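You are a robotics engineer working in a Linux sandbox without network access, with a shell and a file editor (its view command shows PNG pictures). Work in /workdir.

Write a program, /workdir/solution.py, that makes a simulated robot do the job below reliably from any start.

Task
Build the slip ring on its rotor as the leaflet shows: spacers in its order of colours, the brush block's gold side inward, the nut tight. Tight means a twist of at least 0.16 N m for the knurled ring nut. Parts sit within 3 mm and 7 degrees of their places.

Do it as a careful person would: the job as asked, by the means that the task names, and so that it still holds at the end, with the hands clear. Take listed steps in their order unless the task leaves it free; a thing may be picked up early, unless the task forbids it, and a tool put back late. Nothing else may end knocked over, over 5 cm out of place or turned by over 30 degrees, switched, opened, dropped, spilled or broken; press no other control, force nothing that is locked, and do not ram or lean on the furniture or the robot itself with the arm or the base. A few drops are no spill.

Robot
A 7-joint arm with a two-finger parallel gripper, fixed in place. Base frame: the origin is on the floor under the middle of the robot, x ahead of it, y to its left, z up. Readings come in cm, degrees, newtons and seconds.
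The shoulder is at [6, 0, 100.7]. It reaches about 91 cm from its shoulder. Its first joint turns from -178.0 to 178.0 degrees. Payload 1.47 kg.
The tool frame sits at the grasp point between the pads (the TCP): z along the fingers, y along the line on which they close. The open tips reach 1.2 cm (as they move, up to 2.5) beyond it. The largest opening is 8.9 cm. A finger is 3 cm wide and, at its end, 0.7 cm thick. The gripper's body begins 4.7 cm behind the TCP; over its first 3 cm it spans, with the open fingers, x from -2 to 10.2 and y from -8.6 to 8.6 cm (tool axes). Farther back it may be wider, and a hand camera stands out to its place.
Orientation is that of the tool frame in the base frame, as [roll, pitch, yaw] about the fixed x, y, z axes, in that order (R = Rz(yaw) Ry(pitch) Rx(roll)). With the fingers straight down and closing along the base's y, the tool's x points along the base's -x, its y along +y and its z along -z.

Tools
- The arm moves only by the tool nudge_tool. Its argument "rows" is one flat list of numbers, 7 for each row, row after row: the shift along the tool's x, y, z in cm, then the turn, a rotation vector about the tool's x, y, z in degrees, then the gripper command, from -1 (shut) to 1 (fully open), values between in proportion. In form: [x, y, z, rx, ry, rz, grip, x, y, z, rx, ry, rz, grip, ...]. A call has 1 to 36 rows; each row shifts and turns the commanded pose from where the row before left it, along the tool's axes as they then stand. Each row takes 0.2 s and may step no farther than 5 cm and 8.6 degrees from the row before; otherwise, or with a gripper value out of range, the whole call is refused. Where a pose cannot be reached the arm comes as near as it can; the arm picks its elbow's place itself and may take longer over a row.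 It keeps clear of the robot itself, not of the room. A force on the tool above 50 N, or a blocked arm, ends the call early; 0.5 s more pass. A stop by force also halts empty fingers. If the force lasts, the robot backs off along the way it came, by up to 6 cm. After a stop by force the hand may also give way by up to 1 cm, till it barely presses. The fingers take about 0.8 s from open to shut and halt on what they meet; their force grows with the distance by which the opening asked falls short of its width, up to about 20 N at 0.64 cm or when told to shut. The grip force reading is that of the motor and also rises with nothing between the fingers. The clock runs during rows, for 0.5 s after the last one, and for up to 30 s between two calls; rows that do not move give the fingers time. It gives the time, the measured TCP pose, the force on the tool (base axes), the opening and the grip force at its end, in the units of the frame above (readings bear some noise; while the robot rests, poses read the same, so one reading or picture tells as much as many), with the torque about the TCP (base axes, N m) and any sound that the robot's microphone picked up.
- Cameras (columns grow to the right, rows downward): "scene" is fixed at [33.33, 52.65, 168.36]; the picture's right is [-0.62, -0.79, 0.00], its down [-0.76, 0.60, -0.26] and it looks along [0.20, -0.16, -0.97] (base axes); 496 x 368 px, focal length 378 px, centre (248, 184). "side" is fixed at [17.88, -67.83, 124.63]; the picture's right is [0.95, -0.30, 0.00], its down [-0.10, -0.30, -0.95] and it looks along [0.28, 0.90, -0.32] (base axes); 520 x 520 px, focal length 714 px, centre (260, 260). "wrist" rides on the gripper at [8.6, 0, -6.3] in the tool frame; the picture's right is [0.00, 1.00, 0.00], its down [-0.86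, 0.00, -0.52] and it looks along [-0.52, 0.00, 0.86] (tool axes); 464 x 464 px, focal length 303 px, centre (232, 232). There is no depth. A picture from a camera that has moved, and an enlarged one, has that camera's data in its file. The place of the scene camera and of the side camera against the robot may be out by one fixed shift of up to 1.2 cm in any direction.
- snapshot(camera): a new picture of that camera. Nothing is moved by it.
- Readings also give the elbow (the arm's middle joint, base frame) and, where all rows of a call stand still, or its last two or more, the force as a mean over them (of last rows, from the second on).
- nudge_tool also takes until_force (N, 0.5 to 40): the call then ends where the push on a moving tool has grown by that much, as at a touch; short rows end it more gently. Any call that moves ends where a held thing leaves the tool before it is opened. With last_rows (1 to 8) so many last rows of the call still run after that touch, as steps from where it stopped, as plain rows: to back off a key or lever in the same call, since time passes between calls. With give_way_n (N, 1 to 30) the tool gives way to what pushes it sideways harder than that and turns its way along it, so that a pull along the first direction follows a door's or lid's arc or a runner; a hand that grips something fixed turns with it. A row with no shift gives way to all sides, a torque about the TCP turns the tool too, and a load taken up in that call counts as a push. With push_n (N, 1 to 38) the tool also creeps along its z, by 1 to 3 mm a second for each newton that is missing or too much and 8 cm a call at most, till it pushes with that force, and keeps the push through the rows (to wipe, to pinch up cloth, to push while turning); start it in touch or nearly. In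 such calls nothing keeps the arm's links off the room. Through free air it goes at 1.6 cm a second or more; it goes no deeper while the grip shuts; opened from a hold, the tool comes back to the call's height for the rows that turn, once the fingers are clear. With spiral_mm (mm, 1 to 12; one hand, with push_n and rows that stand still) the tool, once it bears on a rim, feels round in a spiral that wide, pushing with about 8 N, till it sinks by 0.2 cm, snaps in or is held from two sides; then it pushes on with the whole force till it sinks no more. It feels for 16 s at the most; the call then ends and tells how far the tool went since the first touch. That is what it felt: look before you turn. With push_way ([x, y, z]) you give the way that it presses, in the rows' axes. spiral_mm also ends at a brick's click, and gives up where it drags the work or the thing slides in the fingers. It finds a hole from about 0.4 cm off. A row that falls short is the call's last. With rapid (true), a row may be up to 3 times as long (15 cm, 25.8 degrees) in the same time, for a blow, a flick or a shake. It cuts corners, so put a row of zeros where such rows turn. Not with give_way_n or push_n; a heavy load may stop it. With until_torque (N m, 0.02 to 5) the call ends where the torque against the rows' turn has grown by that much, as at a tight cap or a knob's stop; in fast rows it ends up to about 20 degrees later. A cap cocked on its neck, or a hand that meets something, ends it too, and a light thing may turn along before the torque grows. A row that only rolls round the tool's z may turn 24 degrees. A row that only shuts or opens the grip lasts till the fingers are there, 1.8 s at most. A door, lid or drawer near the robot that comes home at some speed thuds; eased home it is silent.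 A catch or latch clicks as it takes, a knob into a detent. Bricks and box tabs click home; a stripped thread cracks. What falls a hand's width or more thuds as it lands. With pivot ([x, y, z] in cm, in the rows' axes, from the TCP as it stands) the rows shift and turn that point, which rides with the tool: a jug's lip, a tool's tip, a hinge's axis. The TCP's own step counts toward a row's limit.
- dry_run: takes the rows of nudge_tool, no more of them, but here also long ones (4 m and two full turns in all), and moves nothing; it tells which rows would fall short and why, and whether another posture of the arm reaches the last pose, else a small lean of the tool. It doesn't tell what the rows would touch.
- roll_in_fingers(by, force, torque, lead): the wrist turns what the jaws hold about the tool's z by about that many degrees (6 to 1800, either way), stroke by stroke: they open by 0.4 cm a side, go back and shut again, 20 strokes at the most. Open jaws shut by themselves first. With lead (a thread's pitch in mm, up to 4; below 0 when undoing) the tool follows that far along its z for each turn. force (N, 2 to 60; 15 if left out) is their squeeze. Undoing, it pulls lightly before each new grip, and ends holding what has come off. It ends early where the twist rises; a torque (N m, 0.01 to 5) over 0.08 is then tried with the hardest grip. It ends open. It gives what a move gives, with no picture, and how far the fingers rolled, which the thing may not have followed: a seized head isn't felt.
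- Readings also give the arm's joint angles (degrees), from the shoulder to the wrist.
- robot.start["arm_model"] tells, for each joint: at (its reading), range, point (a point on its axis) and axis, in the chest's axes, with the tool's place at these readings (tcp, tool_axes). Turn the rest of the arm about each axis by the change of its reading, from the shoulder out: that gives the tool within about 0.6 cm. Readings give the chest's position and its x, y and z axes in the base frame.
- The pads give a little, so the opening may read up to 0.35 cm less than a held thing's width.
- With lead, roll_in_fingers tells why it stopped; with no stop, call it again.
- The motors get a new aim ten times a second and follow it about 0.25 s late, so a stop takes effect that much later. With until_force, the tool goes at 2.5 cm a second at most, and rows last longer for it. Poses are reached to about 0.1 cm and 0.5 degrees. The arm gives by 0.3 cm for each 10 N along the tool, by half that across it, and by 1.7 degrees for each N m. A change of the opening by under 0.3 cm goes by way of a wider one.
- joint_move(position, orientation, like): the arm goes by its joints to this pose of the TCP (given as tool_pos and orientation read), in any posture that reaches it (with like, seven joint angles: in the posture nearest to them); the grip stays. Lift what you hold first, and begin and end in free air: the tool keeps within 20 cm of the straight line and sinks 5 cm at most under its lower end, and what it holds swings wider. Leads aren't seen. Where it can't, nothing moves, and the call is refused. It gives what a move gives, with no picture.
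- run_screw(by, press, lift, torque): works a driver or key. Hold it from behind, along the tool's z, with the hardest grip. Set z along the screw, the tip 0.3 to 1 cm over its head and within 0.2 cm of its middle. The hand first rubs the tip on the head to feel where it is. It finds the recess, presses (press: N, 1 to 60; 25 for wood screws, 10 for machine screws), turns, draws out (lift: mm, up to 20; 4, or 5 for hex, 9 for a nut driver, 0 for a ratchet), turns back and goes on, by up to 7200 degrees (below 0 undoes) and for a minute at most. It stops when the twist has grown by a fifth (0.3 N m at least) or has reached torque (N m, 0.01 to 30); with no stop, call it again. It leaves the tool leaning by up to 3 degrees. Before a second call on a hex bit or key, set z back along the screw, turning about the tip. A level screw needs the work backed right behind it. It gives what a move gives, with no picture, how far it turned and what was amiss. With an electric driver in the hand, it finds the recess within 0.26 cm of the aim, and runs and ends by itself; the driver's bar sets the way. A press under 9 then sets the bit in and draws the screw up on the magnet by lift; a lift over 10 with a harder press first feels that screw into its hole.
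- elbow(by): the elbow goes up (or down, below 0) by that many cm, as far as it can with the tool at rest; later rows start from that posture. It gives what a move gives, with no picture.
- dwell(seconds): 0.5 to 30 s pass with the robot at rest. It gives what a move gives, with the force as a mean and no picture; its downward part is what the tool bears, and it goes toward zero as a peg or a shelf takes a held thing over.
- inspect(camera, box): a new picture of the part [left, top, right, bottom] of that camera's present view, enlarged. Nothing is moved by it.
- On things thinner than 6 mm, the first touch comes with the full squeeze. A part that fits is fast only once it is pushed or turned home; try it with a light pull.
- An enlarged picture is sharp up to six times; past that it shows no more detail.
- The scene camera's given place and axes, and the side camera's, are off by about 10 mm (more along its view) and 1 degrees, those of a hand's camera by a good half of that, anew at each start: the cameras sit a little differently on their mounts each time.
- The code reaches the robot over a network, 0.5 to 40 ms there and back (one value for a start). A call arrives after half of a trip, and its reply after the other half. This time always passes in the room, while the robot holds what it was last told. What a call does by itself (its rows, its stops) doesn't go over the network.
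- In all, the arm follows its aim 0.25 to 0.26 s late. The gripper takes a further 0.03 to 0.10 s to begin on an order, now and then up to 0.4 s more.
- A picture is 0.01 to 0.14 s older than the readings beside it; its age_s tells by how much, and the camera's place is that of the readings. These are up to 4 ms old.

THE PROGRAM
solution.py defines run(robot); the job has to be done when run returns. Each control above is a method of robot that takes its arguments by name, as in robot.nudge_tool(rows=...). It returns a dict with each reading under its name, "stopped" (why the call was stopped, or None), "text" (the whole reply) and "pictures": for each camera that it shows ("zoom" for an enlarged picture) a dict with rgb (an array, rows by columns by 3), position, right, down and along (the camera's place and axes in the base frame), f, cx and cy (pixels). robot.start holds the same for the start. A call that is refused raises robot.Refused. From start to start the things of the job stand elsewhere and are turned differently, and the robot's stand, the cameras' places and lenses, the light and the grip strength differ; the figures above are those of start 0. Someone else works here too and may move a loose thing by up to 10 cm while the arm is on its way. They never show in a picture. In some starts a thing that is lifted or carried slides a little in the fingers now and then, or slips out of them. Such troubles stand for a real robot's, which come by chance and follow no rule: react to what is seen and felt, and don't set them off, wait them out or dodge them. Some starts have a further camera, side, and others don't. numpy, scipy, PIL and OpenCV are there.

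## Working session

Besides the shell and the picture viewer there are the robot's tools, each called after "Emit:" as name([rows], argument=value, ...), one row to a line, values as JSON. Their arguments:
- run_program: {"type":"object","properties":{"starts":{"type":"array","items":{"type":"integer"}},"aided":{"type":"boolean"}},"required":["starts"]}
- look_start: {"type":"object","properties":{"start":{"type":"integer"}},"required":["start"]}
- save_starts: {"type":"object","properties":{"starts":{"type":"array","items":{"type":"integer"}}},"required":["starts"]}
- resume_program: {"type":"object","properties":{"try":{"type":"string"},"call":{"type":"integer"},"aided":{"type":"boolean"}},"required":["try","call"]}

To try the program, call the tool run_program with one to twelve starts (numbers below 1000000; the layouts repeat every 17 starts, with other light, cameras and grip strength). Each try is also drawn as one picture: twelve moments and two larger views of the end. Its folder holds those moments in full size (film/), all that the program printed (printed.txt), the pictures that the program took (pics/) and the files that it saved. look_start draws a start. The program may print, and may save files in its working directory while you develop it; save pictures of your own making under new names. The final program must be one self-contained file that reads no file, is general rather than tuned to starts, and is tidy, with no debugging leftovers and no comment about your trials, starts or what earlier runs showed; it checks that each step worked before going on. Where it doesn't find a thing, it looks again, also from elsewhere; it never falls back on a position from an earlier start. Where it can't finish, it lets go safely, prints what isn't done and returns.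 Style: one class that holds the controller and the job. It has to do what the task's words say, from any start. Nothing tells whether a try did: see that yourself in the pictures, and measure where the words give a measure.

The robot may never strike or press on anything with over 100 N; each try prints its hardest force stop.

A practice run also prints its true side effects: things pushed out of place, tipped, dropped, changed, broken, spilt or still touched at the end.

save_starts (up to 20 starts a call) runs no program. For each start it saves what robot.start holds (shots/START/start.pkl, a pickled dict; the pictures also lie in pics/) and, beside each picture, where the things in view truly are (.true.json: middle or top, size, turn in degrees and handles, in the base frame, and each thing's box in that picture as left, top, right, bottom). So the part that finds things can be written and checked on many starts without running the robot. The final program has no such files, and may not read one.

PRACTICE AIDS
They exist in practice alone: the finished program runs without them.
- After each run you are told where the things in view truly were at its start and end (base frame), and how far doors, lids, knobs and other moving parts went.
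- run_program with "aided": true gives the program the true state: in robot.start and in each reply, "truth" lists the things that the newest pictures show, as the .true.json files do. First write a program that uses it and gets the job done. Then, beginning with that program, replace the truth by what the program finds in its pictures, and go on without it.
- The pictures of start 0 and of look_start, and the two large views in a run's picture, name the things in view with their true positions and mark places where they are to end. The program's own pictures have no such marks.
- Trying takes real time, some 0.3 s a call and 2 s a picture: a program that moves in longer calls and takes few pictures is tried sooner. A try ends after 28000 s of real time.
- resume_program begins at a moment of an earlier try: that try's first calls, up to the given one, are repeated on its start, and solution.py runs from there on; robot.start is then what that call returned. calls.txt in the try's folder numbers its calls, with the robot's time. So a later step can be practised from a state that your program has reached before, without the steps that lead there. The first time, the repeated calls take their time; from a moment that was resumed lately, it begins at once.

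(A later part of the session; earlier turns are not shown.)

```bash
cd /workdir && sed -n 1,560p src/job.py
```

```text
# The hand

def tool_axes(yaw, tilt):
    """The tool's x, y and z as rows. Yaw is the side of the camera; tilt leans the fingers toward that side."""
    out, c, s = heading(yaw), np.cos(np.radians(tilt)), np.sin(np.radians(tilt))
    return np.array([out * c + UP * s, heading(yaw - 90), out * s - UP * c])


def tip_depth(gap):
    """How far the fingertips reach beyond the TCP; they swing forward on links as they close."""
    return np.sqrt(5.5 ** 2 - (gap / 2 - 0.9) ** 2) - 3.0


def hand_boxes(gap):
    """The hand as boxes in the tool frame: the fingers first, then links, body, camera and wrist."""
    half, tip = gap / 2, tip_depth(gap)
    right = [(-1.55, 1.55, half, half + 0.75, tip - 3.8, tip), (-1.55, 1.55, half, half + 1.4, tip - 4, tip - 1.6),
             (-1.8, 1.8, half, half + 2.6, -4.7, tip - 3.6)]
    left = [(x0, x1, -y1, -y0, z0, z1) for x0, x1, y0, y1, z0, z1 in right]
    return [box for pair in zip(right, left) for box in pair] + [
        (-2, 2, -half - 4.2, half + 4.2, -7.7, -4.7), (2, 10.4, -2.5, 2.5, -7.7, -4.7),
        (2, 12.5, -3, 3, -12, -7.7), (-4.5, 4.5, -6, 6, -20, -7.7)]


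def hand_points(gap):
    grids = [np.meshgrid(*[np.linspace(a, b, int((b - a) / (0.6 if k < 4 else 1.4)) + 2)
                           for a, b in zip(box[::2], box[1::2])]) for k, box in enumerate(hand_boxes(gap))]
    return np.vstack([np.stack(grid, -1).reshape(-1, 3) for grid in grids])


def pinch(point, width, yaw, tilt, dip=0.13):
    """The TCP's place that has the pads' ends just above a point.

    A leaning hand meets it nearer to their lower corners, so that these are at most dip lower.
    """
    lean = abs(np.sin(np.radians(tilt)))
    inset = min(1.5, dip / max(lean, 1e-6))
    edge = np.array([np.copysign(1.5 - inset, -tilt), 0, tip_depth(width)])
    return point + (0.1 + inset * lean) * UP - edge @ tool_axes(yaw, tilt)


class SlipRingJob:
    """Drives the arm and builds the slip ring.

    A step that cannot be done raises RuntimeError; a move in which the held part slips out raises InterruptedError.
    """

    def __init__(self, robot):
        self.robot = robot
        self.shoulder = np.add(robot.start["chest position"], robot.start["arm_model"]["point"][1])
        self.mount = np.zeros(6)    # error of the hand camera's mount
        self.table = BENCH
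        self.foot = None            # the rotor's axis on the bench
        self.front = None           # the direction from the rotor to the leaflet
        self.leaflet = None         # pose of the middle of the leaflet's lower edge
        self.things = []            # what lies loose on the bench
        self.done = []
        self.held = None
        self.opening = FULL_GAP
        self.stack = FLANGE_TOP     # height of what is on the shaft
        self.stand = None           # pose of the brush block's stand once it is empty
        self.housing = None         # pose of the housing once it is on
        self.read(robot.start)

    # Arm and gripper

    def read(self, reply):
        self.position = np.array(reply["tool_pos"], float)
        self.axes = Rotation.from_euler("xyz", reply["orientation"], degrees=True).as_matrix().T
        self.gap = reply["finger_gap"]
        self.joints = reply["joint angles"]
        yaw = np.degrees(np.arctan2(self.axes[1, 0], -self.axes[1, 1]))
        by_joints = self.bearing(self.position) - self.joints[6]
        self.yaw = by_joints + wrap(yaw - by_joints)
        self.tilt = np.degrees(np.arctan2(self.axes[0, 2], -self.axes[2, 2]))
        return reply

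    def bearing(self, point):
        return np.degrees(np.arctan2(point[1] - self.shoulder[1], point[0] - self.shoulder[0]))

    def unwound(self, position, yaw):
        """This yaw as the wrist gets there: by the shorter turn, unless that leads beyond its range."""
        bearing, near = self.bearing(position), self.yaw + wrap(yaw - self.yaw)
        return near if abs(near - bearing) < 184 else bearing + wrap(yaw - bearing)

    def nudge(self, steps, **options):
        grip = 2 * self.opening / FULL_GAP - 1
        rows = [float(value) for step in steps for value in (*step, grip)]
        stopped = self.read(self.robot.nudge_tool(rows=rows, **options))["stopped"]
        if self.held and (self.gap < 0.4 or "left the tool" in str(stopped)):
            self.held = None
            raise InterruptedError("it slipped out of the fingers")
        return stopped

    def move(self, position, yaw=None, tilt=None, step=3.0, **options):
        """Goes in a straight line, bent inward where that is out of reach. Gives the reason if it was stopped."""
        yaw = self.unwound(position, self.yaw if yaw is None else yaw)
        start = np.array([*self.position, self.yaw, self.tilt])
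        way = np.array([*position, yaw, self.tilt if tilt is None else tilt]) - start
        count = int(max(np.linalg.norm(way[:3]) / step, np.linalg.norm(way[3:]) / 7.0)) + 1
        steps, at, axes = [], self.position, self.axes
        for pose in start + way * np.linspace(0, 1, count + 1)[1:, None]:
            turned = tool_axes(*pose[3:])
            for _ in range(3):
                pose[:3] -= max(0, self.stretch(pose[:3], *pose[3:]) - 63.6) * heading(self.bearing(pose))
            shift = pose[:3] - at
            shift *= 4.9 / max(4.9, np.linalg.norm(shift))
            steps.append([*axes @ shift, *Rotation.from_matrix(axes @ turned.T).as_rotvec(degrees=True)])
            at, axes = at + shift, turned
        for first in range(0, count, 36):
            stopped = self.nudge(steps[first:first + 36], **options)
            if stopped:
                return stopped
        return None

    def settle(self, position, yaw, tilt, within=0.07):
        """Corrects the pose until it is in line with its aim."""
        for _ in range(5):
            self.move(position, yaw, tilt)
            if np.linalg.norm((self.position - position)[:2]) < within:
                break
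        return np.linalg.norm(self.position - position) < 0.4

    def lower(self, position, yaw, tilt, force=5, step=0.25):
        """Goes down gently until it arrives or touches. Gives the height that is left."""
        for _ in range(2):
            if self.move(position, yaw, tilt, step, until_force=force) or self.position[2] < position[2] + 0.17:
                break
        return self.position[2] - position[2]

    def set_opening(self, opening):
        self.opening = opening
        self.nudge([np.zeros(6)])

    def cruise_height(self, tilt):
        """The TCP's height at which the hand and its load pass over the shaft."""
        axes = tool_axes(0, tilt)
        lowest = (hand_points(3.0) @ axes)[:, 2].min()
        if self.held:
            lowest = min(lowest, (self.held.origin @ axes)[2] - 0.5)
        return self.table + SHAFT_TOP + 1.5 - lowest

    def rise(self):
        height = self.cruise_height(self.tilt)
        for _ in range(3):
            if self.position[2] < height - 0.5:
                self.move([*self.position[:2], height], step=2.0)

    def travel(self, position, yaw, tilt):
        """Goes up and across to above the position, drawn in where the hand would sweep a leaflet."""
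        self.rise()
        if 50 < abs(self.joints[2]) < 130:
            self.read(self.robot.elbow(by=15))
        above = np.array([*position[:2], max(position[2], self.cruise_height(tilt))])
        hand = hand_points(self.opening)
        for inward in (0, 5, 10, 15):
            first, last = (point - inward * heading(self.bearing(point)) for point in (self.position, above))
            sweep = np.linspace([*first, self.yaw, self.tilt], [*last, self.unwound(last, yaw), tilt], 16)
            if all(self.clearance(pose[:3] + hand @ tool_axes(*pose[3:])) > 0.7 for pose in sweep[1:-1]):
                break
        if inward:
            self.move(first)
            self.move(last, yaw, tilt)
        for _ in range(3):
            self.move(above, yaw, tilt)
            if np.linalg.norm(self.position - above) < 1 and max(abs(wrap(self.yaw - yaw)), abs(self.tilt - tilt)) < 3:
                return True
        return False

    # Choosing poses

    def spot(self, back, left):
        """The place on the bench that far behind the rotor and to its left."""
        return self.foot + back * heading(self.front) + left * heading(self.front + 90)

    def stretch(self, position, yaw, tilt):
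        """How far the wrist is from the shoulder in this pose."""
        along = tool_axes(yaw, tilt)[2]
        out = position - 24.7 * along - self.shoulder
        axial = out @ along
        return np.hypot(axial, np.linalg.norm(out - axial * along) - 7.6)

    def reaches(self, position, yaw, tilt):
        return 20 < self.stretch(position, yaw, tilt) < 62.8

    def strain(self, position, yaw):
        """The cost of a turn near the end of the wrist's range, for which the elbow has to swing aside."""
        return 4 * max(0, abs(wrap(yaw - self.bearing(position))) - 160)

    def credible(self, thing, target):
        """There is only one housing and one brush block, so their weaker sightings are not in the way."""
        if thing.kind not in ("housing", "block"):
            return True
        rivals = [other for other in self.things if other.kind == thing.kind]
        return all(other is not target and other.score < 2 * thing.score for other in rivals)

    def clearance(self, points, target=None):
        """The least distance from these points to what stands on the bench, other than the target."""
        if self.foot is None:
            return np.inf
        posts = [(thing.at, *size) for thing in self.things if thing is not target and self.credible(thing, target)
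                 for size in OUTLINES.get(thing.kind, [SIZES[thing.kind]])]
        boxes = [(upright(*self.spot(back, left), self.front), *size) for back, left, *size in FIXED_BOXES]
        if self.stand is not None and getattr(target, "kind", None) != "block":
            boxes.append((self.stand, 1.7, 2.3, 1.8))
        if target is not self.foot:
            posts += [(self.foot, 0.6, SHAFT_TOP), (self.foot, 2.7, FLANGE_TOP), (self.foot, 2.1, self.stack)]
            if self.housing is not None:
                posts.append((self.foot + POCKET.out * heading(self.housing[3]), 1.5, FLANGE_TOP + HOUSING_HEIGHT))
        height = points[:, 2] - self.table
        gaps = [(np.hypot(*(points - at).T[:2]) - radius, top) for at, radius, top in posts]
        for pose, depth, width, top in boxes:
            back, left, _ = np.abs(pose.axes @ (points - pose.origin).T)
            gaps.append((np.hypot((back - depth).clip(0), (left - width).clip(0)), top))
        room = np.sqrt(min((aside.clip(0) ** 2 + (height - top).clip(0) ** 2).min() for aside, top in gaps))
        for sheet in [self.leaflet] + [upright(*self.spot(*place), self.front) for place in OTHER_LEAFLETS]:
            back, left, _ = sheet.axes @ (points - sheet.origin).T
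            ahead = height * np.sin(LEAN) - back * np.cos(LEAN)
            room = min(room, np.maximum.reduce([ahead, np.abs(left) - LEAFLET.half - 0.5, height - LEAFLET.top]).min())
        return room

    def plan(self, place, options, gap, target=None):
        """The best of the options (cost, yaw, tilt) whose pose place(yaw, tilt) is in reach and clear."""
        hand, best, least = hand_points(gap), None, np.inf
        for cost, yaw, tilt in sorted(options):
            if cost >= least:
                break
            position = place(yaw, tilt)
            above = np.array([*position[:2], max(position[2], self.table + 19)])
            if self.reaches(position, yaw, tilt) and self.reaches(above, yaw, tilt):
                room = self.clearance(position + hand @ tool_axes(yaw, tilt), target)
                cost += 25 * max(0, 2 - room) ** 2 + self.strain(position, yaw)
                if room > 0.15 and cost < least:
                    best, least = (position, yaw, tilt), cost
        return best

    # Looking

    def picture(self, point=None, half=None):
        """A picture from the hand's camera, enlarged to half a width of that many cm round a point if given."""
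        if point is None:
            taken = self.robot.snapshot(camera="wrist")["pictures"]["wrist"]
        else:
            camera = self.camera()
            full = camera.rgb.shape[0]
            size = int(np.clip(2 * half * pixels_per_cm(camera, point), full / 6 + 1, full))
            left, top = np.clip(project(camera, point) - size / 2, 0, full - size).astype(int).tolist()
            taken = self.robot.inspect(camera="wrist", box=[left, top, left + size, top + size])["pictures"]["zoom"]
        view = make_view(taken, self.mount)
        fingers = np.concatenate([box_faces(*box) for box in hand_boxes(self.gap)[:6]])
        view.hidden = cv2.dilate(paint(view, fingers @ self.axes + self.position), np.ones((7, 7)))
        return view

    def camera(self):
        lens = self.robot.start["pictures"]["wrist"]
        axes = np.array([[0, 1, 0], np.cross(GAZE, [0, 1, 0]), GAZE]) @ self.axes
        return make_view(dict(lens, position=self.position + CAMERA @ self.axes, right=axes[0], down=axes[1],
                              along=axes[2]), self.mount)

    def aim(self, point, side, tilt, distance):
        """Points the camera at a point, from as near as it can to that side (from the arm's bearing) and tilt."""
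        def place(yaw, lean):
            return point - (CAMERA + distance * GAZE) @ tool_axes(yaw, lean)

        options = [(abs(turn) + 1.5 * abs(lean), self.bearing(point) + side + turn, tilt + lean)
                   for turn in range(-90, 91, 10) for lean in range(-30, 31, 5) if abs(tilt + lean) <= 40]
        pose = self.plan(place, options, FULL_GAP)
        self.rise()
        self.opening = FULL_GAP
        if pose is None or not self.travel(*pose):
            return False
        if self.position[2] > pose[0][2] + 1:
            self.move(*pose, step=2.0)
        return True

    def find_rotor(self):
        scene = self.robot.start["pictures"].get("scene")
        first = self.bearing(unproject(make_view(scene, self.mount), [scene["cx"], scene["cy"]], self.table)
                             if scene else self.position)
        self.move([*self.position[:2], max(self.position[2], self.table + 32)])
        for radius in (54, 42, 62):
            for turn in (0, 35, -35, 70, -70, 105, -105, 140, -140):
                point = np.append(self.shoulder[:2], self.table) + radius * heading(first + turn)
                if abs(first + turn) < 100 and self.aim(point, 0, 31, 44):
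                    view = self.picture()
                    plate = find_plate(view, self.table)
                    if plate is not None:
                        self.foot = np.append(plate[:2], self.table)
                        self.front = wrap(plate[2] + 180 * (abs(wrap(plate[2] - self.bearing(plate))) > 90))
                        self.leaflet = upright(*self.spot(16, 0), self.front)
                        return view
        raise RuntimeError("the rotor was not found")

    def calibrate_camera(self, views):
        """Looks at the rotor from all round, which gives its place and the error of the camera's mount."""
        marks = []
        for side, tilt, distance in ((0, 25, 32), (80, 0, 27), (155, -20, 33), (-155, 0, 26), (-80, -10, 33),
                                     (-30, 15, 27), (40, 10, 30), (120, 10, 30), (-120, 0, 30)):
            if not self.aim(self.foot + 3 * UP, side, tilt, distance):
                continue
            views.append(self.picture())
            plate = find_plate(views[-1], self.table)
            if plate is not None:
                foot = np.append(plate[:2], self.table)
                marks += filter(None, [sight_flange(self.picture(foot + FLANGE_MIDDLE * UP, 4.6), foot)])
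            if len(marks) >= 5:
                for within in (2.4, 0.5):
                    rings = [ring for view in views for ring in find_rings(view, self.table)]
                    self.mount, self.foot, misses = calibrate(rings, marks, self.mount, self.table, within)
                    self.table = self.foot[2]
                    for view in views + [mark.view for mark in marks]:
                        remount(view, self.mount)
                if (misses < 0.08).sum() >= 5:
                    self.front = fit_pose(views, PLATE, standing, [*self.foot, self.front], (0.4, 0.2))[0][3]
                    self.leaflet = upright(*self.spot(16, 0), self.front)
                    return
        raise RuntimeError("the hand's camera could not be calibrated")

    def overview(self, left, back=-3, distance=40):
        return [self.picture()] if self.aim(self.spot(back, left), 0, 28, distance) else []

    def read_order(self):
        """Reads the spacers' order from the leaflet until two looks agree, and notes where the leaflet stands."""
        slope = np.array([np.sin(LEAN), 0, np.cos(LEAN)]) @ self.leaflet.axes
        facing = self.front + 180 - self.bearing(self.leaflet.origin)
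        readings = []
        for turn, left, distance in ((-20, -4, 45), (20, -4, 45), (-30, 0, 50),
                                     (30, -8, 50), (-10, -8, 40), (10, 0, 40)):
            middle = self.leaflet.origin + 22 * slope + left * self.leaflet.axes[1]
            if not self.aim(middle - 5 * slope, facing + turn, -30, distance):
                continue
            reading = read_leaflet(self.picture(middle, 25), self.leaflet)
            for earlier in readings if reading else []:
                if earlier.order == reading.order and np.linalg.norm(earlier.view.pos - reading.view.pos) > 6:
                    self.leaflet = leaflet_pose(earlier, reading, self.table)
                    return reading.order
            readings += filter(None, [reading])
        raise RuntimeError("the leaflet could not be read")

    # What lies on the bench

    def on_bench(self, sighting):
        """Whether a sighting lies in the work area, and neither on the leaflet nor on the rotor."""
        offset, view = sighting.top - self.foot, sighting.view
        back, left = offset @ heading(self.front), offset @ heading(self.front + 90)
        behind, beside, _ = self.leaflet.axes @ (sighting.top - self.leaflet.origin)
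        on_leaflet = behind > 0 and abs(beside) < LEAFLET.half + 1
        shaft = project(view, self.foot + np.linspace(0, SHAFT_TOP, 12)[:, None] * UP)
        apart = np.linalg.norm(shaft - project(view, sighting.top), axis=1).min() / pixels_per_cm(view, sighting.top)
        return abs(left) < 48 and -26 < back < 28 and not on_leaflet and apart > 1.8 and np.hypot(back, left) > 3.8

    def notice(self, views):
        """Adds the parts in these views that are not yet listed, the surest first."""
        finders = [(find_rings, 0.6, 0.55)]
        finders += [(find_housings, 1.3, 0.45)] * ("housing" not in self.done)
        finders += [(find_blocks, 1.3, 0.45)] * ("block" not in self.done)
        found = []
        for finder, within, least in finders:
            for seen in group([s for view in views for s in finder(view, self.table) if self.on_bench(s)], within):
                if seen[0].score > least:
                    kind = max((s.kind for s in seen), key=lambda k: sum(s.score for s in seen if s.kind == k))
                    at = np.append(np.median([s.top[:2] for s in seen], 0), self.table)
                    found.append(Record(kind=kind, at=at, score=sum(s.score for s in seen), tries=0))
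        for thing in sorted(found, key=lambda t: -t.score):
            if not self.listed(thing.at):
                self.things.append(thing)

    def listed(self, at, within=2.4):
        return any(np.linalg.norm((at - thing.at)[:2]) < within for thing in self.things)

    def forget(self, thing, alike=False):
        self.things = [other for other in self.things
                       if other is not thing and not (alike and other.kind == thing.kind)]

    def search(self, near=None):
        """Batches of pictures that go over the bench in different ways, first round a place if one is given."""
        if near is not None:
            yield [self.picture() for side in (0, 100, -100) if self.aim(np.append(near[:2], self.table), side, 10, 34)]
        for lefts, back, distance in (((-18, 0, 18), -3, 40), ((28, 9, -9, -28), -6, 34), ((-34, -12, 12, 34), 4, 38)):
            yield [view for left in lefts for view in self.overview(left, back, distance)]

    def take_listed(self, kind, take):
        for _ in range(6):
            likely = [thing for thing in self.things if thing.kind == kind and thing.tries < 3]
            if not likely:
                break
            thing = max(likely, key=lambda t: t.score / 4 ** t.tries)
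            if take(thing):
                self.forget(thing, alike=kind not in RINGS)
                self.held.thing = thing
                return True
            thing.tries += 1
        return False

    def fetch(self, kind, take):
        """Finds a part of this kind and takes it, looking over the bench again when no likely place is left."""
        if self.take_listed(kind, take):
            return True
        for views in self.search():
            self.things = []
            self.notice(views)
            if self.take_listed(kind, take):
                return True
        return False

    # Holding

    def approach(self, thing, pose, width, above):
        """Comes to that far above a grasp pose, having checked from higher up that the way is still clear."""
        self.rise()
        self.opening = width + 1.4
        if pose is None or not self.travel(*pose):
            return False
        self.notice([self.picture()])
        if self.clearance(pose[0] + hand_points(self.opening) @ tool_axes(*pose[1:]), thing) <= 0:
            return False
        return self.lower(pose[0] + above * UP, *pose[1:], step=0.5) < 0.5

    def grasp(self, pose, width, origin, spin=0.0):
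        """Goes down to a grasp pose, shuts the fingers and checks that they hold a part of this width."""
        position, yaw, tilt = pose
        if self.lower(position + 1.5 * UP, yaw, tilt, step=0.5) > 0.5:
            return False
        if not self.settle(position + 1.2 * UP, yaw, tilt, 0.15) or self.lower(position, yaw, tilt) > 0.35:
            return False
        opening = self.opening
        self.set_opening(0)
        if abs(self.gap - width) > 0.4:
            self.set_opening(opening)
            return False
        self.held = Record(origin=self.axes @ (origin - self.position) * [1, 0, 1], width=width,
                           tilt=self.tilt, spin=spin - self.yaw, thing=None)
        return True

    def leave_edge(self):
        """Brings a part that was taken near the bench's front edge farther in, on a slant where there is room."""
        inward = (self.foot - self.position) @ heading(self.front) - 6
        if inward < 3:
            return
        self.move(self.position + 2.5 * UP, step=0.5)
        rim = self.held.origin @ self.axes + SIZES[self.held.thing.kind][0] * heading(np.arange(0, 360, 30))
        body = self.position + np.vstack([rim, hand_points(self.gap) @ self.axes])
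        for way in inward * heading(self.front + np.array([0, 35, -35])) + 4 * UP:
            room = min(self.clearance(body + share * way) for share in (0.25, 0.5, 0.75, 1))
            if room > 1.2 and self.reaches(self.position + way, self.yaw, self.tilt):
                self.move(self.position + way, step=1.5)
                return

    def holds(self):
        return self.held is not None and abs(self.gap - self.held.width) < 0.45

    def release(self):
        self.held = None
        self.set_opening(min(max(self.gap + 1.2, 3.0), FULL_GAP))
        self.rise()

    def set_down(self, at, yaw):
        """Lowers the held part onto a place until it touches."""
        position, yaw, tilt = self.carrying_pose(at, yaw)
        if not self.travel(position, yaw, tilt):
            return False
        if self.lower(position + 2.5 * UP, yaw, tilt, step=0.5) < 0.3:
            self.settle(position + 2.4 * UP, yaw, tilt)
            self.lower(position - 1.5 * UP, yaw, tilt, force=3, step=0.15)
        return True

    def put_back(self):
        thing = self.held.thing
        if thing is not None and self.set_down(thing.at, thing.yaw):
            self.things.append(thing)
        self.release()

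    def held_pose(self, p):
        """The pose of a held part from its origin, its turn, and its swing about the line between the pads."""
        swing = Rotation.from_rotvec(self.axes[1] * p[4], degrees=True).as_matrix()
        return Record(origin=np.array(p[:3], float), axes=upright(0, 0, 0, p[3]).axes @ swing.T)

    def fit_held(self, shape, middle, half, turn):
        """One look at the held part. Gives the fit's quality, then the part's origin, spin and tilt in the hand."""
        held = self.held
        guess = np.array([*(self.position + held.origin @ self.axes), self.yaw + held.spin, self.tilt - held.tilt])
        view = self.picture(guess[:3] + middle * UP, half)
        level, swung = (search_pose([view], shape, self.held_pose,
                                    [guess + [0, 0, -drop, 0, swing] for drop in (0, 0.3, 0.6, 1) for swing in swings],
                                    0.8 + middle / 5, [0.5, 0.5, 0.3, turn, slack])
                        for swings, slack in (((0,), 0.01), ((-24, -16, -10, -5, 5, 10, 16, 24), 8)))
        p, quality = swung if swung[1] > level[1] + 0.05 + 0.15 * (1 - swung[1]) else level
        origin, ray = self.axes @ (p[:3] - self.position), self.axes @ (p[:3] - view.pos)
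        if abs(origin[2] - held.origin[2]) < 0.28:    # one view judges depth too poorly to tell so small a slide
            origin += ray * (held.origin[2] - origin[2]) / ray[2]
        return quality, (origin, p[3] - self.yaw, self.tilt - p[4])

    def see_held(self, shape, middle, half, turn, least):
        """Measures how the part sits between the fingers, where it may have slid, swung or turned.

        If it hardly stands out from what lies behind it, the hand turns to see it against the bench.
        """
        fits = [self.fit_held(shape, middle, half, turn)]
        for side in (80, -80):
            if fits[-1][0] > least + 0.17:
                break
            self.move(self.position, self.bearing(self.position) + side)
            fits.append(self.fit_held(shape, middle, half, turn))
        quality, state = max(fits, key=lambda fit: fit[0])
        if quality > least:
            self.held.origin, self.held.spin, self.held.tilt = state
        return quality > least

    def carrying_pose(self, origin, yaw):
        """The tool's pose that has the held part upright with its origin there."""
        return origin - self.held.origin @ tool_axes(yaw, self.held.tilt), yaw, self.held.tilt

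    def insert(self, mouth, depth, yaw, look):
        """Lowers the held part into a mouth by depth, feeling for the way in if it bears on the rim.

        Before each attempt, look() measures the part in the fingers; yaw() is the side of the camera.
        """
        for _ in range(3):
            if not self.travel(*self.carrying_pose(mouth + 1.2 * UP, yaw())) or not look():
                return False
            over, inside = (self.carrying_pose(mouth + height * UP, yaw()) for height in (0.35, -depth))
            self.move([*over[0][:2], self.position[2]], *over[1:])
            if self.lower(*over, step=0.5) > 0.3 or not self.settle(*over):
                continue
            left = self.lower(*inside, force=4, step=0.15)
            if left > 0.2 and self.holds():
                self.nudge([np.zeros(6)] * 4, push_n=8, spiral_mm=3, push_way=(self.axes @ -UP).tolist())
                left = self.position[2] - inside[0][2]
                if 0.2 < left < depth - 0.2:
                    left = self.lower(self.position - left * UP, *inside[1:], force=4, step=0.15)
            if left <= 0.2 or not self.holds():
                return self.holds()
        return False

    def push_home(self, bottom):
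        """Slides the inserted part straight down until its origin is at this height or it touches."""
        origin = self.position + self.held.origin @ self.axes
        if origin[2] > bottom:
            self.lower(self.position + (bottom - origin[2]) * UP, self.yaw, self.held.tilt, force=6, step=0.3)

    def press(self, position, yaw, gap):
        """Presses lightly with the fingertips, down to this position at most."""
        pose = (position + tip_depth(gap) * UP, yaw, 0)
        self.rise()
        self.opening = gap
        if self.travel(*pose) and self.settle(np.append(position[:2], self.position[2]), yaw, 0):
            self.lower(*pose, force=8, step=0.3)
        self.rise()

    def draw_clear(self, middle, target=None):
        """Draws a part that cannot be gripped where it lies into the open, with the shut fingertips on its top."""
        top = middle + (middle[2] - self.table) * UP
        options = [(abs(tilt), self.bearing(top) + turn, tilt)
                   for turn in range(-180, 180, 15) for tilt in range(-40, 41, 10)]
        pose = self.plan(lambda yaw, tilt: pinch(top, 0, yaw, tilt), options, 0, target)
        self.rise()
        self.opening = 0
        if pose is None or not self.travel(*pose) or self.lower(pose[0] + UP, *pose[1:], step=0.5) > 0.5:
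```

```bash
cd /workdir && tail -n +50 runs/031_start416/log.txt; cat pick.py dev.py; python3 pick.py 031_start416:3,4,6,8,10,12,14,16,18
```

```text
  #33 nudge n35  t50.9 [52.91, 28.53, 96.37] [179.9, 0.4, -82.5] F[1.1, 0.7, -0.4] gap8.86 j[24, 15, 8, 98, -2, 66, 115]
  #34 snapshot view19
find_plate() -> [51.62 35.43 44.87]
  #35 inspect view20
search_pose() -> ([51.73 35.31 73.84], 0.31)
  #36 nudge n2  t52.1 [52.95, 28.59, 100.0] [179.8, 0.4, -82.5] F[-0.1, 0.2, 0.0] gap8.86 j[24, 15, 8, 93, -2, 72, 115]
END foot [52.11 35.28 74.  ] front 45.173673591023146 leaflet namespace(origin=array([63.39, 46.63, 74.  ]), axes=array([[ 0.7 ,  0.71,  0.  ],
       [-0.71,  0.7 ,  0.  ],
       [ 0.  ,  0.  ,  1.  ]])) mount [0. 0. 0. 0. 0. 0.] real 48 cpu 5
from dev import *
# pick.py run:idx,idx run:idx ...
L=[]
for a in sys.argv[1:]:
    r,idx=a.split(':'); V=load(r); L+=[(V[int(i)]) for i in idx.split(',')]
n=len(L); sheet('a',[show(v,400 if n<=8 else 320) for v in L],min(n,4 if n<=8 else 5))
import sys,pickle,time; sys.path.insert(0,'src')
from vision import *
np.set_printoptions(precision=3,suppress=True,linewidth=200)
def draw(view,outlines,k=1,gamma=0.75,crop=None):
    im=(255*(view.rgb[:,:,::-1]/255).clip(0,1)**gamma).astype(np.uint8); im=cv2.resize(im,None,fx=k,fy=k,interpolation=cv2.INTER_CUBIC)
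    for o,c in zip(outlines,[(0,255,255),(255,0,255),(0,255,0),(255,255,0)]*5):
        for p in (project(view,o[:,:3])+.5)*k-.5: cv2.circle(im,(int(p[0]*16),int(p[1]*16)),14,c,-1,cv2.LINE_AA,4)
    if crop is not None:
        c=((project(view,crop[0])+.5)*k).astype(int); h=crop[1]
        im=cv2.copyMakeBorder(im,h,h,h,h,0); c=np.clip(c,0,np.array(im.shape[1::-1])-2*h); im=im[c[1]:c[1]+2*h,c[0]:c[0]+2*h]
    return im
def sheet(name,L,cols):
    L=list(L)
    while len(L)%cols: L.append(L[0]*0)
    cv2.imwrite(f'v/{name}.png',np.vstack([np.hstack(L[i:i+cols]) for i in range(0,len(L),cols)]))
def get(T,n): return [t for t in T if t['name'].startswith(n)][0]
def load(run):
    V=pickle.load(open(f'runs/{run}/views.pkl','rb'))
    for v in V: v.rgb=cv2.imdecode(v.rgb,1).astype(np.float32); v.hidden=cv2.imdecode(v.hidden,0)
    return V
def show(v,size=400,marks=True):
    m=sorted(getattr(v,'marks',[]),key=lambda m:-m[0])[:1] if marks else []
    im=draw(v,[x[1] for x in m]); c,_=cv2.findContours(v.hidden,cv2.RETR_LIST,cv2.CHAIN_APPROX_NONE); cv2.drawContours(im,c,-1,(255,120,0),1)
    im=cv2.resize(im,(size,size),interpolation=cv2.INTER_AREA); cv2.putText(im,f'{v.n} '+(f'{m[0][0]:.2f}' if m else ''),(3,16),0,0.55,(0,0,255),2); return im
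if __name__=='__main__':
    V=load(sys.argv[1]); idx=[int(i) for i in sys.argv[2:]]
    sheet('a',[show(V[i],400 if len(idx)<=8 else 320) for i in idx],min(len(idx),4 if len(idx)<=8 else 5))
```

View /workdir/v/a.png

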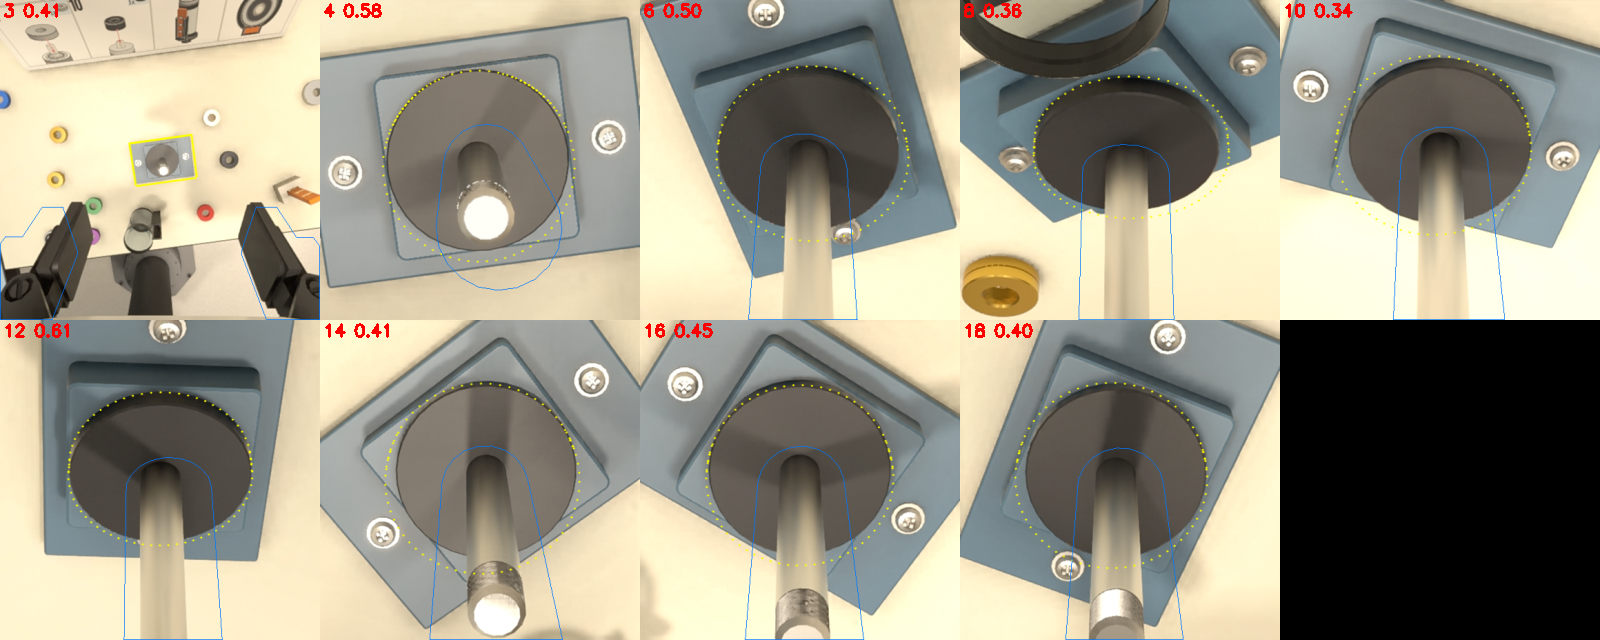

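```bash
cd /workdir && sed -n 560,1060p src/job.py
```

```text
        if pose is None or not self.travel(*pose) or self.lower(pose[0] + UP, *pose[1:], step=0.5) > 0.5:
            return
        body = np.vstack([middle, pose[0] + hand_points(0) @ tool_axes(*pose[1:])])
        ways = [way for way in 4 * heading(np.arange(0, 360, 20)) if self.reaches(pose[0] + way, *pose[1:])
                and (middle + way - self.foot) @ heading(self.front) > -12]
        way = max(ways, key=lambda w: sum(self.clearance(body + w * k, target) for k in (0.5, 1)), default=0)
        if self.lower(pose[0] - 1.2 * UP, *pose[1:], force=3, step=0.15) > 0.1:
            self.move(self.position + way, step=0.4, push_n=4, push_way=(self.axes @ -UP).tolist())
        self.rise()

    # The rings

    def ring_grasp(self, thing):
        """Plans a grasp on a ring; in a tight place, with the ring nearer to one edge of the pads."""
        radius = RINGS[thing.kind][0]
        liked = (0, 60, -60)[thing.tries % 3]
        options = [(3 * tilt + 0.1 * abs(turn - liked), self.bearing(thing.at) + turn, tilt)
                   for tilt in range(0, 46, 5) for turn in range(-180, 180, 10)]
        for aside, most in ((0, 45), (0.9, 5), (-0.9, 10)):
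            pose = self.plan(lambda yaw, tilt: pinch(thing.at + aside * heading(yaw), 2 * radius, yaw, tilt),
                             [option for option in options if option[2] <= most], 2 * radius + 1.4, thing)
            if pose is not None:
                break
        return pose

    def take_ring(self, thing):
        """Comes down to a ring, checks from close by where and what it is, and takes it."""
        radius, height = RINGS[thing.kind]
        pose = self.ring_grasp(thing)
        if pose is None:
            self.draw_clear(thing.at + height / 2 * UP, thing)
            self.forget(thing)
            return False
        if not self.approach(thing, pose, 2 * radius, 4):
            return False
        view = self.picture(thing.at + height * UP, 4)
        shape = ring_shape(thing.kind)
        xy, quality = search_pose([view], shape, lambda p: upright(*p, self.table), [thing.at[:2]], 0.8)
        shift = np.append(xy - thing.at[:2], 0)
        if quality < 0.45 or np.linalg.norm(shift) > (0.7 if quality > 0.62 else 0.25):
            self.rise()
            self.forget(thing)
            self.notice([self.picture()])
            return False
        thing.at, thing.yaw = thing.at + shift, pose[1]
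        kind = ring_kind(view, thing.at + height * UP, radius)
        if kind != thing.kind:
            thing.kind = kind
            return False
        return self.grasp((pose[0] + shift, *pose[1:]), 2 * radius, thing.at)

    def put_ring(self, kind):
        """Carries the held ring to the shaft and slides it on as far as the hand can go."""
        low = self.foot + max(self.stack, 5.5) * UP
        options = [(abs(turn), self.bearing(self.foot) + turn, self.held.tilt) for turn in range(-160, 161, 10)]
        pose = self.plan(lambda yaw, _: self.carrying_pose(low, yaw)[0], options, self.gap + 1.2, self.foot)
        yaw = self.bearing(self.foot) if pose is None else pose[1]
        if not self.insert(self.foot + SHAFT_TOP * UP, 0.55 if kind == "nut" else 1.4, lambda: yaw,
                           lambda: self.see_held(ring_shape(kind), 0.5, RINGS[kind][0] + 1.1, 0.01, 0.62)):
            return False
        under_palm = (self.held.origin[2] + 4.7) / np.cos(np.radians(self.tilt)) - 0.8
        self.push_home(self.table + max(self.stack - 0.1, SHAFT_TOP - under_palm))
        return True

    def ring_lift(self, kind):
        """How far above its place a ring of this kind sits on the shaft, or None if it is not seen there."""
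        radius, height = RINGS[kind]
        seat = self.foot + self.stack * UP
        for turn in (0, 70, -70):
            if turn or abs(self.tilt) > 10 or np.linalg.norm((self.position - seat)[:2]) > 2:
                self.travel(seat, self.bearing(seat) + turn, 0)
            view = self.picture(seat + 1.5 * UP, 4)
            view.hidden |= paint(view, post(0.7, self.stack + height, SHAFT_TOP) + self.foot)
            fits = [fit_pose([view], ring_shape(kind, True), standing, seat + lift * UP, (0.15, 0.1, 0.06),
                             [0.03, 0.03, 0.3]) for lift in (0, 0.3, 0.6)]
            p, quality = max(fits, key=lambda fit: fit[1])
            if quality > 0.65 and p[2] > seat[2] - 0.45 and ring_kind(view, p + height * UP, radius) == kind:
                return p[2] - seat[2]
        return None

    def seat_ring(self, kind):
        """Whether the ring is in its place on the shaft, after a light press if it is not at first."""
        lift = self.ring_lift(kind)
        if lift is None or lift > 0.3:
            self.press(self.foot + max(self.stack + RINGS[kind][1], SHAFT_TOP - 6.8) * UP, self.bearing(self.foot), 1.8)
            lift = self.ring_lift(kind)
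        if lift is not None and lift > 0.3:
            raise RuntimeError("it does not go down to its place")
        return lift is not None

    # The housing and the brush block

    def measure(self, shape, middle, seeds, spread, slack, pose_of=standing, least=0.45, turned=0):
        """Fits a part to enlarged views from several sides. Gives its pose, or None, and the views."""
        views = []
        rotor = [post(2.8, 1.8, FLANGE_TOP), post(1.7, 0, self.stack), post(0.7, 0, SHAFT_TOP)]
        covering = np.concatenate(rotor) + self.foot
        if self.stand is not None:
            covering = np.concatenate([covering, STAND @ self.stand.axes + self.stand.origin])
        for side in (125, -125, 60, -60):
            if self.aim(middle, side + turned, -5, 26):
                views.append(self.picture(middle, 5.3 + spread))
                views[-1].hidden |= paint(views[-1], covering)
                if len(views) >= 2:
                    p, quality = search_pose(views, shape, pose_of, seeds, spread, slack)
                    if quality > least:
                        return p, views
                    if quality < least - 0.2:
                        break
        return None, views

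    def measure_housing(self, shape, at, heights):
        seeds = [[*at[:2], self.table + height, turn] for height in heights for turn in range(0, 360, 10)]
        return self.measure(shape, np.array(seeds[0][:3]) + 3.8 * UP, seeds, 1.2, [1, 1, 0.1, 20])[0]

    def tall_grasp(self, target, p, width, height, offset, turns):
        """Plans a grasp on an upright part such that the hand can also turn it to face away from the leaflet.

        The fingertips come to that height on it, offset outward. Turns are the camera's sides, with their costs.
        """
        def place(yaw, tilt):
            return p[:3] + offset * heading(p[3]) + height * UP - tip_depth(width) * tool_axes(yaw, tilt)[2]

        turns = [(turn, cost + 2 * self.strain(self.foot, self.front + 180 + turn)) for turn, cost in turns]
        options = [(3 * abs(tilt) + cost + 0.1 * abs(wrap(p[3] + turn - self.bearing(p))), p[3] + turn, tilt)
                   for turn, cost in turns for tilt in range(-30, 31, 3)]
        return self.plan(place, options, width + 1.4, target)

    def take_tall(self, thing, shape, p, pose, width, above):
        """Comes down over an upright part, checks that it is still there, and takes it."""
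        if not self.approach(thing, pose, width, above):
            return False
        view = self.picture(p[:3] + 4 * UP, 6)
        now, quality = fit_pose([view], shape, standing, p, (0.3, 0.15, 0.08), [0.3, 0.3, 0.02, 1, 0.1, 0.1][:len(p)])
        if quality < 0.35 or np.linalg.norm(now[:2] - p[:2]) > 0.3:
            self.rise()
            self.forget(thing)
            return False
        thing.at, thing.yaw = standing(p).origin, pose[1]
        return self.grasp(pose, width, thing.at, p[3])

    def housing_grasp(self, target, p):
        turns = [(side + turn, 0.5 * abs(turn)) for side in (0, 180) for turn in range(-25, 26, 5)]
        return self.tall_grasp(target, p, 4.2, HOUSING_HEIGHT - 3.2, 0, turns)

    def take_housing(self, thing):
        p = self.measure_housing(HOUSING, thing.at, [0])
        if p is None:
            self.forget(thing)
            return False
        return self.take_tall(thing, HOUSING, p, self.housing_grasp(thing, p), 4.2, 4.2)

    def see_housing(self):
        """Measures the housing on the rotor while its pocket is empty."""
        self.housing = self.measure_housing(HOUSING_ON_ROTOR, self.foot, [FLANGE_TOP, FLANGE_TOP + 0.6])
        return self.housing

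    def housing_turn(self):
        """How far the housing's pocket is from facing away from the leaflet."""
        return abs(wrap(self.housing[3] - self.front - 180))

    def true_up_housing(self, look):
        """Corrects the housing until it is down and faces the right way; look() measures it anew."""
        seat = self.foot + FLANGE_TOP * UP
        for tolerance in (3.2, 3.2, 4, 4.5, 5):
            if self.housing[2] < seat[2] + 0.2 and self.housing_turn() < tolerance:
                return
            p = np.array([*seat[:2], *self.housing[2:]])
            pose = self.housing_grasp(self.foot, p)
            self.rise()
            self.opening = 5.6
            if pose is not None and self.travel(*pose) and self.grasp(pose, 4.2, p[:3], p[3]):
                with suppress(InterruptedError):
                    self.move(*self.carrying_pose(p[:3], self.front + 180 - self.held.spin), until_torque=0.3)
                    self.push_home(seat[2] - 0.1)
                self.release()
            if look() is None:
                break
        raise RuntimeError("the housing does not sit in its place")

    def put_housing(self, _):
        if not self.insert(self.foot + self.stack * UP, 1.5, lambda: self.front + 180 - self.held.spin,
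                           lambda: self.see_held(HOUSING, 5, 5.5, 5, 0.45)):
            return False
        self.push_home(self.table + FLANGE_TOP - 0.1)
        return True

    def seat_housing(self, _):
        if self.see_housing() is None:
            return False
        self.true_up_housing(self.see_housing)
        return True

    def take_block(self, thing):
        """Takes the brush block. Its pose has x toward the silver side, which is to face outward."""
        tips = [(0, 0)] + [tip for angle in (7, -7, 15, -15) for tip in ((angle, 0), (0, angle))]
        seeds = [[*thing.at[:2], self.table + height, turn, *tip]
                 for height in (0.2, 1.1) for turn in range(0, 180, 15) for tip in tips]
        p, views = self.measure(BLOCK_IN_STAND, np.append(thing.at[:2], self.table + 4.2), seeds, 1.6,
                                [1, 1, 0.3, 20, 5, 5], least=0.64)
        if p is None:
            self.forget(thing)
            return False
        faces = [block_face(view, standing(p)) for view in views]
        for turn in (0, 180, 30, 210, -30, 150):
            if abs(sum(faces)) < 2 and self.aim(p[:3] + 4 * UP, wrap(p[3] + turn - self.bearing(p)), -10, 24):
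                faces.append(block_face(self.picture(p[:3] + 4 * UP, 5), standing(p)))
        if abs(sum(faces)) < 2:
            return False
        if sum(faces) > 0:
            p[3:] = p[3] + 180, -p[4], -p[5]
        pose = self.tall_grasp(thing, p, 2.0, BLOCK_HEIGHT - 2.2, 1.05, [(180, 0), (0, 20)])
        if not self.take_tall(thing, BLOCK_IN_STAND, p, pose, 2.0, 3.2):
            return False
        self.stand = self.stand or upright(*standing(p).origin, p[3])
        return True

    def block_lift(self):
        """How far above the pocket's floor the block sits, or None. It also measures the housing's turn anew."""
        seat = self.foot + FLANGE_TOP * UP
        floor = seat + POCKET.floor * UP
        for side in (0, -90, 90, 180):
            seeds = [[*floor + POCKET.out * heading(turn) + lift * UP, turn]
                     for turn in self.front + 180 + side + np.arange(-50, 51, 10) for lift in np.arange(0, 4.5, 0.5)]
            p, views = self.measure(BLOCK_IN_POCKET, floor + 5 * UP, seeds, 0.4, [0.3, 0.3, 0.5, 5],
                                    least=0.55, turned=side)
            if p is None or abs(np.linalg.norm((p[:3] - floor)[:2]) - POCKET.out) > 0.35:
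                continue
            for view in views:
                view.hidden |= paint(view, BLOCK_TOP @ standing(p).axes + p[:3])
            turn = np.degrees(np.arctan2(p[1] - floor[1], p[0] - floor[0]))
            seeds = [[*seat, turn + more] for more in range(-6, 7, 3)]
            housing, quality = search_pose(views, HOUSING_ON_ROTOR, standing, seeds, 0.2, [0.2, 0.2, 0.1, 20])
            self.housing[3] = housing[3] if quality > 0.55 else turn
            return p[2] - floor[2]
        return None

    def put_block(self, _):
        self.move(self.position + 2 * UP, step=0.5)
        slot = self.housing[:3] + POCKET.out * heading(self.housing[3])
        if not self.insert(slot + POCKET.top * UP, 1.2, lambda: self.housing[3] - self.held.spin,
                           lambda: self.see_held(BLOCK_IN_HAND, 3, 4.5, 1, 0.5)):
            return False
        self.push_home(slot[2] + POCKET.floor + 0.5)
        return True

    def seat_block(self, _):
        """Whether the block is down in its pocket, after a light press if need be, with the housing turned right."""
        for _ in range(3):
            lift = self.block_lift()
            if lift is None:
                return False
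            if lift < 0.25:
                self.true_up_housing(self.block_lift)
                return True
            outside = self.foot + (POCKET.out + 0.6) * heading(self.housing[3])
            self.press(outside + (FLANGE_TOP + POCKET.floor + BLOCK_HEIGHT) * UP, self.housing[3] + 90, 0)
        raise RuntimeError("it does not go down in its pocket")

    # The nut

    def grip_nut(self):
        """Takes the nut on the shaft afresh, with the fingertips well above the cover. Tells whether it is there."""
        around = self.foot + (self.stack + 0.55 + tip_depth(3.0)) * UP
        self.opening = 4.4
        if self.position[2] > around[2] + 1.5:
            self.travel(around, self.bearing(around), 0)
            self.settle(np.append(around[:2], self.position[2]), None, 0, 0.15)
            self.lower(around, None, 0)
        self.settle(around, None, 0)
        self.set_opening(0)
        return abs(self.gap - 2 * RINGS["nut"][0]) < 0.4

    def seat_nut(self, kind):
        """Screws the nut down until the twist rises, and checks that it has come to rest on the cover.

        If that has turned the housing, the housing is turned back and the nut is tightened again.
        """
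        for torque in NUT_TORQUES:
            if not self.grip_nut():
                self.release()
                return False
            reply = self.read(self.robot.roll_in_fingers(by=540, force=15, torque=torque, lead=NUT_PITCH_MM))
            if "rose to the torque" not in reply["text"]:
                continue
            self.release()
            lift = self.ring_lift(kind)
            if lift is not None and lift < 0.4:
                if self.block_lift() is None:
                    raise RuntimeError("it is tight, but the brush block is no longer seen in its pocket")
                if self.housing_turn() < 4:
                    return True
                self.true_up_housing(self.block_lift)
        self.release()
        raise RuntimeError("it does not get tight")

    # Parts that have fallen

    def measure_fallen(self, kind, at):
        """The pose of a part that rests near this place in any way, with its middle and whether it stands, or None."""
        shape, rests = resting_ways(kind)
        half = SIZES[kind][1] / 2
        seeds = [[*at[:2], self.table + height, way, lean, spin]
                 for height, lean, spin in rests for way in range(0, 360, 15)]
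        spread, least = (1.3, 0.72) if kind in RINGS else (4.6, 0.47)
        p, views = self.measure(shape, np.append(at[:2], self.table + 1.5), seeds, spread, [1, 1, 0.3, 10, 5, 10],
                                lambda p: leaning(p, half), least)
        if p is None or np.linalg.norm(p[:2] - self.foot[:2]) < half + 1:
            return None
        if kind == "block" and p[4] > 30 and sum(block_end(view, leaning(p, half)) for view in views) < 0:
            p[3:] = p[3] + 180, 180 - p[4], -p[5]
        pose = leaning(p, half)
        colour = kind if kind in HUES else None
        if kind in RINGS and all(ring_colour(view, p[:3], pose.axes) != colour for view in views):
            return None
        lean, lift = (21, 1.3) if kind == "block" else (7, 0.3)
        stands = abs(pose.axes[2, 2]) > np.cos(np.radians(lean)) and p[2] < self.table + half + lift
        return Record(**vars(pose), middle=p[:3], stands=stands)

    def likely_places(self, kind, near, views):
        """Where a fallen part may lie, the likeliest first. Listed things come late, but it may lie on one."""
        count = len(self.things)
        self.notice(views)
        places = [(0.5, thing.at) for thing in self.things[count:] if thing.kind == kind]
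        self.things[count:] = [thing for thing in self.things[count:] if thing.kind in RINGS and thing.kind != kind]
        strays = group([s for view in views for s in find_strays(view, self.table) if self.on_bench(s)], 1.5)
        places += [(seen[1].score, (seen[0].top + seen[1].top) / 2) for seen in strays if len(seen) > 1]
        costs = [np.linalg.norm((at - near)[:2]) - 100 * score + 30 * self.listed(at) for score, at in places]
        return [places[index][1] for index in np.argsort(costs)]

    def find_fallen(self, kind, near, missed):
        """Looks for a part, first round this place. It passes over what the fingers have twice failed to take."""
        tried = []
        for views in self.search(near):
            limit = len(tried) + 8
            for at in self.likely_places(kind, near, views):
                if len(tried) < limit and all(np.linalg.norm((at - other)[:2]) > 1 for other in tried):
                    tried.append(at)
                    pose = self.measure_fallen(kind, at)
                    if pose is None or pose.stands and self.listed(pose.middle, 1.0):
                        continue
                    if pose.stands or sum(np.linalg.norm(pose.middle - other) < 2 for other in missed) < 2:
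                        return pose
        raise RuntimeError("it was not found")

    def fallen_grasp(self, kind, grip, width, way, lean):
        """Plans a grasp on a part that leans that way. Also gives the hand's tilt that sets it upright, or None.

        A ring need only be tipped so far that it falls flat.
        """
        steepest, spare = (45, 45) if kind in RINGS else (70, 2)

        def upright_tilt(yaw, tilt):
            needed = tilt + lean * np.cos(np.radians(yaw - way))
            return np.clip(needed, -35, steepest) if -35 - spare <= needed <= steepest + spare else None

        point = np.append(grip[:2], max(self.table, grip[2] - (1.6 if lean > 45 else 0.45)))
        dip = max(0.13, 0.4 * (grip[2] - point[2]))
        turns = range(0, 360, 15) if lean < 12 else (0, 7, -7, 180, 187, 173)
        options = [(abs(tilt) + lean * abs(heading(turn)[1]) + 150 * (upright_tilt(way + turn, tilt) is None),
                    way + turn, tilt) for turn in turns for tilt in range(-35, 41, 5)]
        pose = self.plan(lambda yaw, tilt: pinch(point, width, yaw, tilt, dip), options, width + 1.2)
        return pose, pose and upright_tilt(*pose[1:])

    def take_fallen(self, kind, pose):
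        """Takes a fallen part across its width, by its top end if it can. Gives how it is held, or None."""
        axis = pose.axes[2] * (-1 if kind in RINGS and pose.axes[2, 2] < 0 else 1)
        lean, way = np.degrees([np.arccos(axis[2]), np.arctan2(axis[1], axis[0])])
        if kind in RINGS:
            radius, height = RINGS[kind]
            grips = [(2 * radius, height / 2, 0)] + ([(height, height / 2, 90)] if lean > 70 else [])
        elif kind == "housing":
            grips = [(4.2, height, 0) for height in (7.4, 8.2, 4.0, 0.5) if height > 7 or abs(pose.axes[0, 2]) > 0.9]
        else:
            grips = [(2.0 if abs(pose.axes[1, 2]) < 0.7 else 0.8, height, 0) for height in (5.0, 6.2, 3.3, 1.6, 0.4)]
        for width, height, turn in grips:
            grip = pose.origin + height * pose.axes[2]
            grasp, tipped = self.fallen_grasp(kind, grip, width, way + turn, lean)
            if grasp is None:
                continue
            tipping = tipped is not None and height >= grips[0][1] and not turn
            below = np.append(grip[:2], self.table)
            self.rise()
            self.opening = width + 1.2
            if not self.travel(*grasp) or not self.grasp(grasp, width, pose.origin if tipping else below):
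                return None
            self.held.tilt = tipped if tipping else grasp[2]
            ends = pose.origin - below + np.outer([grips[0][1], 0], pose.axes[2])
            return Record(tipping=tipping, below=below, ends=ends, width=grips[0][0], yaw=grasp[1], tilt=grasp[2],
                          way=way, lean=lean)
        self.draw_clear(pose.middle)
        return None

    def set_upright(self, kind, hold):
        """Tips a part that was picked up lying until it is upright, and lowers it onto a free spot.

        Where it lies too awkwardly for that, it is only laid down again in a better way.
        """
        width = hold.width

        def lies_well(at, yaw):
            top, foot = at + hold.ends @ upright(0, 0, 0, yaw - hold.yaw).axes
            return (self.clearance(np.linspace(top, foot, 4)) > width
                    and self.fallen_grasp(kind, top, width, hold.way + yaw - hold.yaw, hold.lean)[1] is not None)

        def cost(at):
            return 0.1 * abs(np.linalg.norm(at - self.shoulder) - 62) - min(self.clearance(at[None]), 7)

        spots = [self.spot(back, left) for back in (-6, -1, 4, 9) for left in (9, 13, 17, 21, -9, -13, -17, -21)]
        spots = [at for at in spots + [hold.below] if self.clearance(at[None]) > SIZES[kind][0] + 0.5]
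        for at in sorted(spots, key=cost):
            turns = range(-30, 31, 15) if hold.tipping else range(-160, 161, 20)
            options = [(abs(turn), self.bearing(at) + turn, self.held.tilt) for turn in turns
                       if hold.tipping or lies_well(at, self.bearing(at) + turn)]
            down = self.plan(lambda yaw, _: self.carrying_pose(at, yaw)[0], options, width + 1.4)
            if down is not None and self.travel(down[0], down[1], hold.tilt) and self.set_down(at, down[1]):
                return
        self.held.origin, self.held.tilt = self.held.origin * 0, hold.tilt
        self.set_down(hold.below + tip_depth(width) * UP, hold.yaw)

    def retrieve(self, kind, near):
        """Finds a part that has fallen and lists it, once it stands upright on the bench."""
        missed = []
        for _ in range(12):
            pose = self.find_fallen(kind, near, missed)
            if pose.stands:
                self.things.append(Record(kind=kind, at=np.append(pose.middle[:2], self.table), score=9.0, tries=0))
                return
            with suppress(InterruptedError):
                hold = self.take_fallen(kind, pose)
                if hold is None:
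                    missed.append(pose.middle)
                else:
                    self.set_upright(kind, hold)
            near = self.position + tip_depth(self.gap) * self.axes[2]
            self.release()
            self.move(self.position, tilt=0)
        raise RuntimeError("it has fallen and could not be set upright")

    # The job

    def survey(self):
        views = [self.find_rotor()]
        views += self.overview(18) + self.overview(-17)
        self.calibrate_camera(views)
        order = self.read_order()
        self.notice(views)
        return order

    def add(self, kind):
        """Takes a part, puts it in and checks its seat. One that slips out or does not go in is taken again."""
        take, put, seat = {"housing": (self.take_housing, self.put_housing, self.seat_housing),
                           "block": (self.take_block, self.put_block, self.seat_block),
                           "nut": (self.take_ring, self.put_ring, self.seat_nut),
                           }.get(kind, (self.take_ring, self.put_ring, self.seat_ring))
        for _ in range(8):
            if not self.fetch(kind, take):
                self.forget(Record(kind=kind), alike=True)
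                self.retrieve(kind, self.foot)
                continue
            with suppress(InterruptedError):
                self.leave_edge()
                if not put(kind):
                    self.put_back()
                    continue
            left_at = self.position
            self.release()
            if np.linalg.norm((left_at - self.foot)[:2]) < 7 and seat(kind):
                self.stack += RINGS[kind][1] if kind in RINGS else 0
                self.done.append(kind)
                return
            self.retrieve(kind, left_at)
        raise RuntimeError("it could not be put in its place")

    def withdraw(self):
        with suppress(InterruptedError):
            if self.held:
                self.put_back()
        self.rise()
        self.move([*self.position[:2], max(self.position[2], self.table + 26)])

    def run(self):
        steps = ["the whole slip ring"]
        try:
            first, second, third, fourth = self.survey()
            steps = ["bearing", first, "brass", second, "brass", third, "brass", fourth, "bearing",
                     "housing", "block", "cover", "nut"]
            while steps:
                self.add(steps[0])
                steps.pop(0)
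            print("The slip ring is built and its nut is tight.")
        except (RuntimeError, InterruptedError, self.robot.Refused) as trouble:
            print(f"Stopped at {steps[0]}: {trouble}. Not done: {', '.join(steps)}.")
        self.withdraw()


def run(robot):
    SlipRingJob(robot).run()
```

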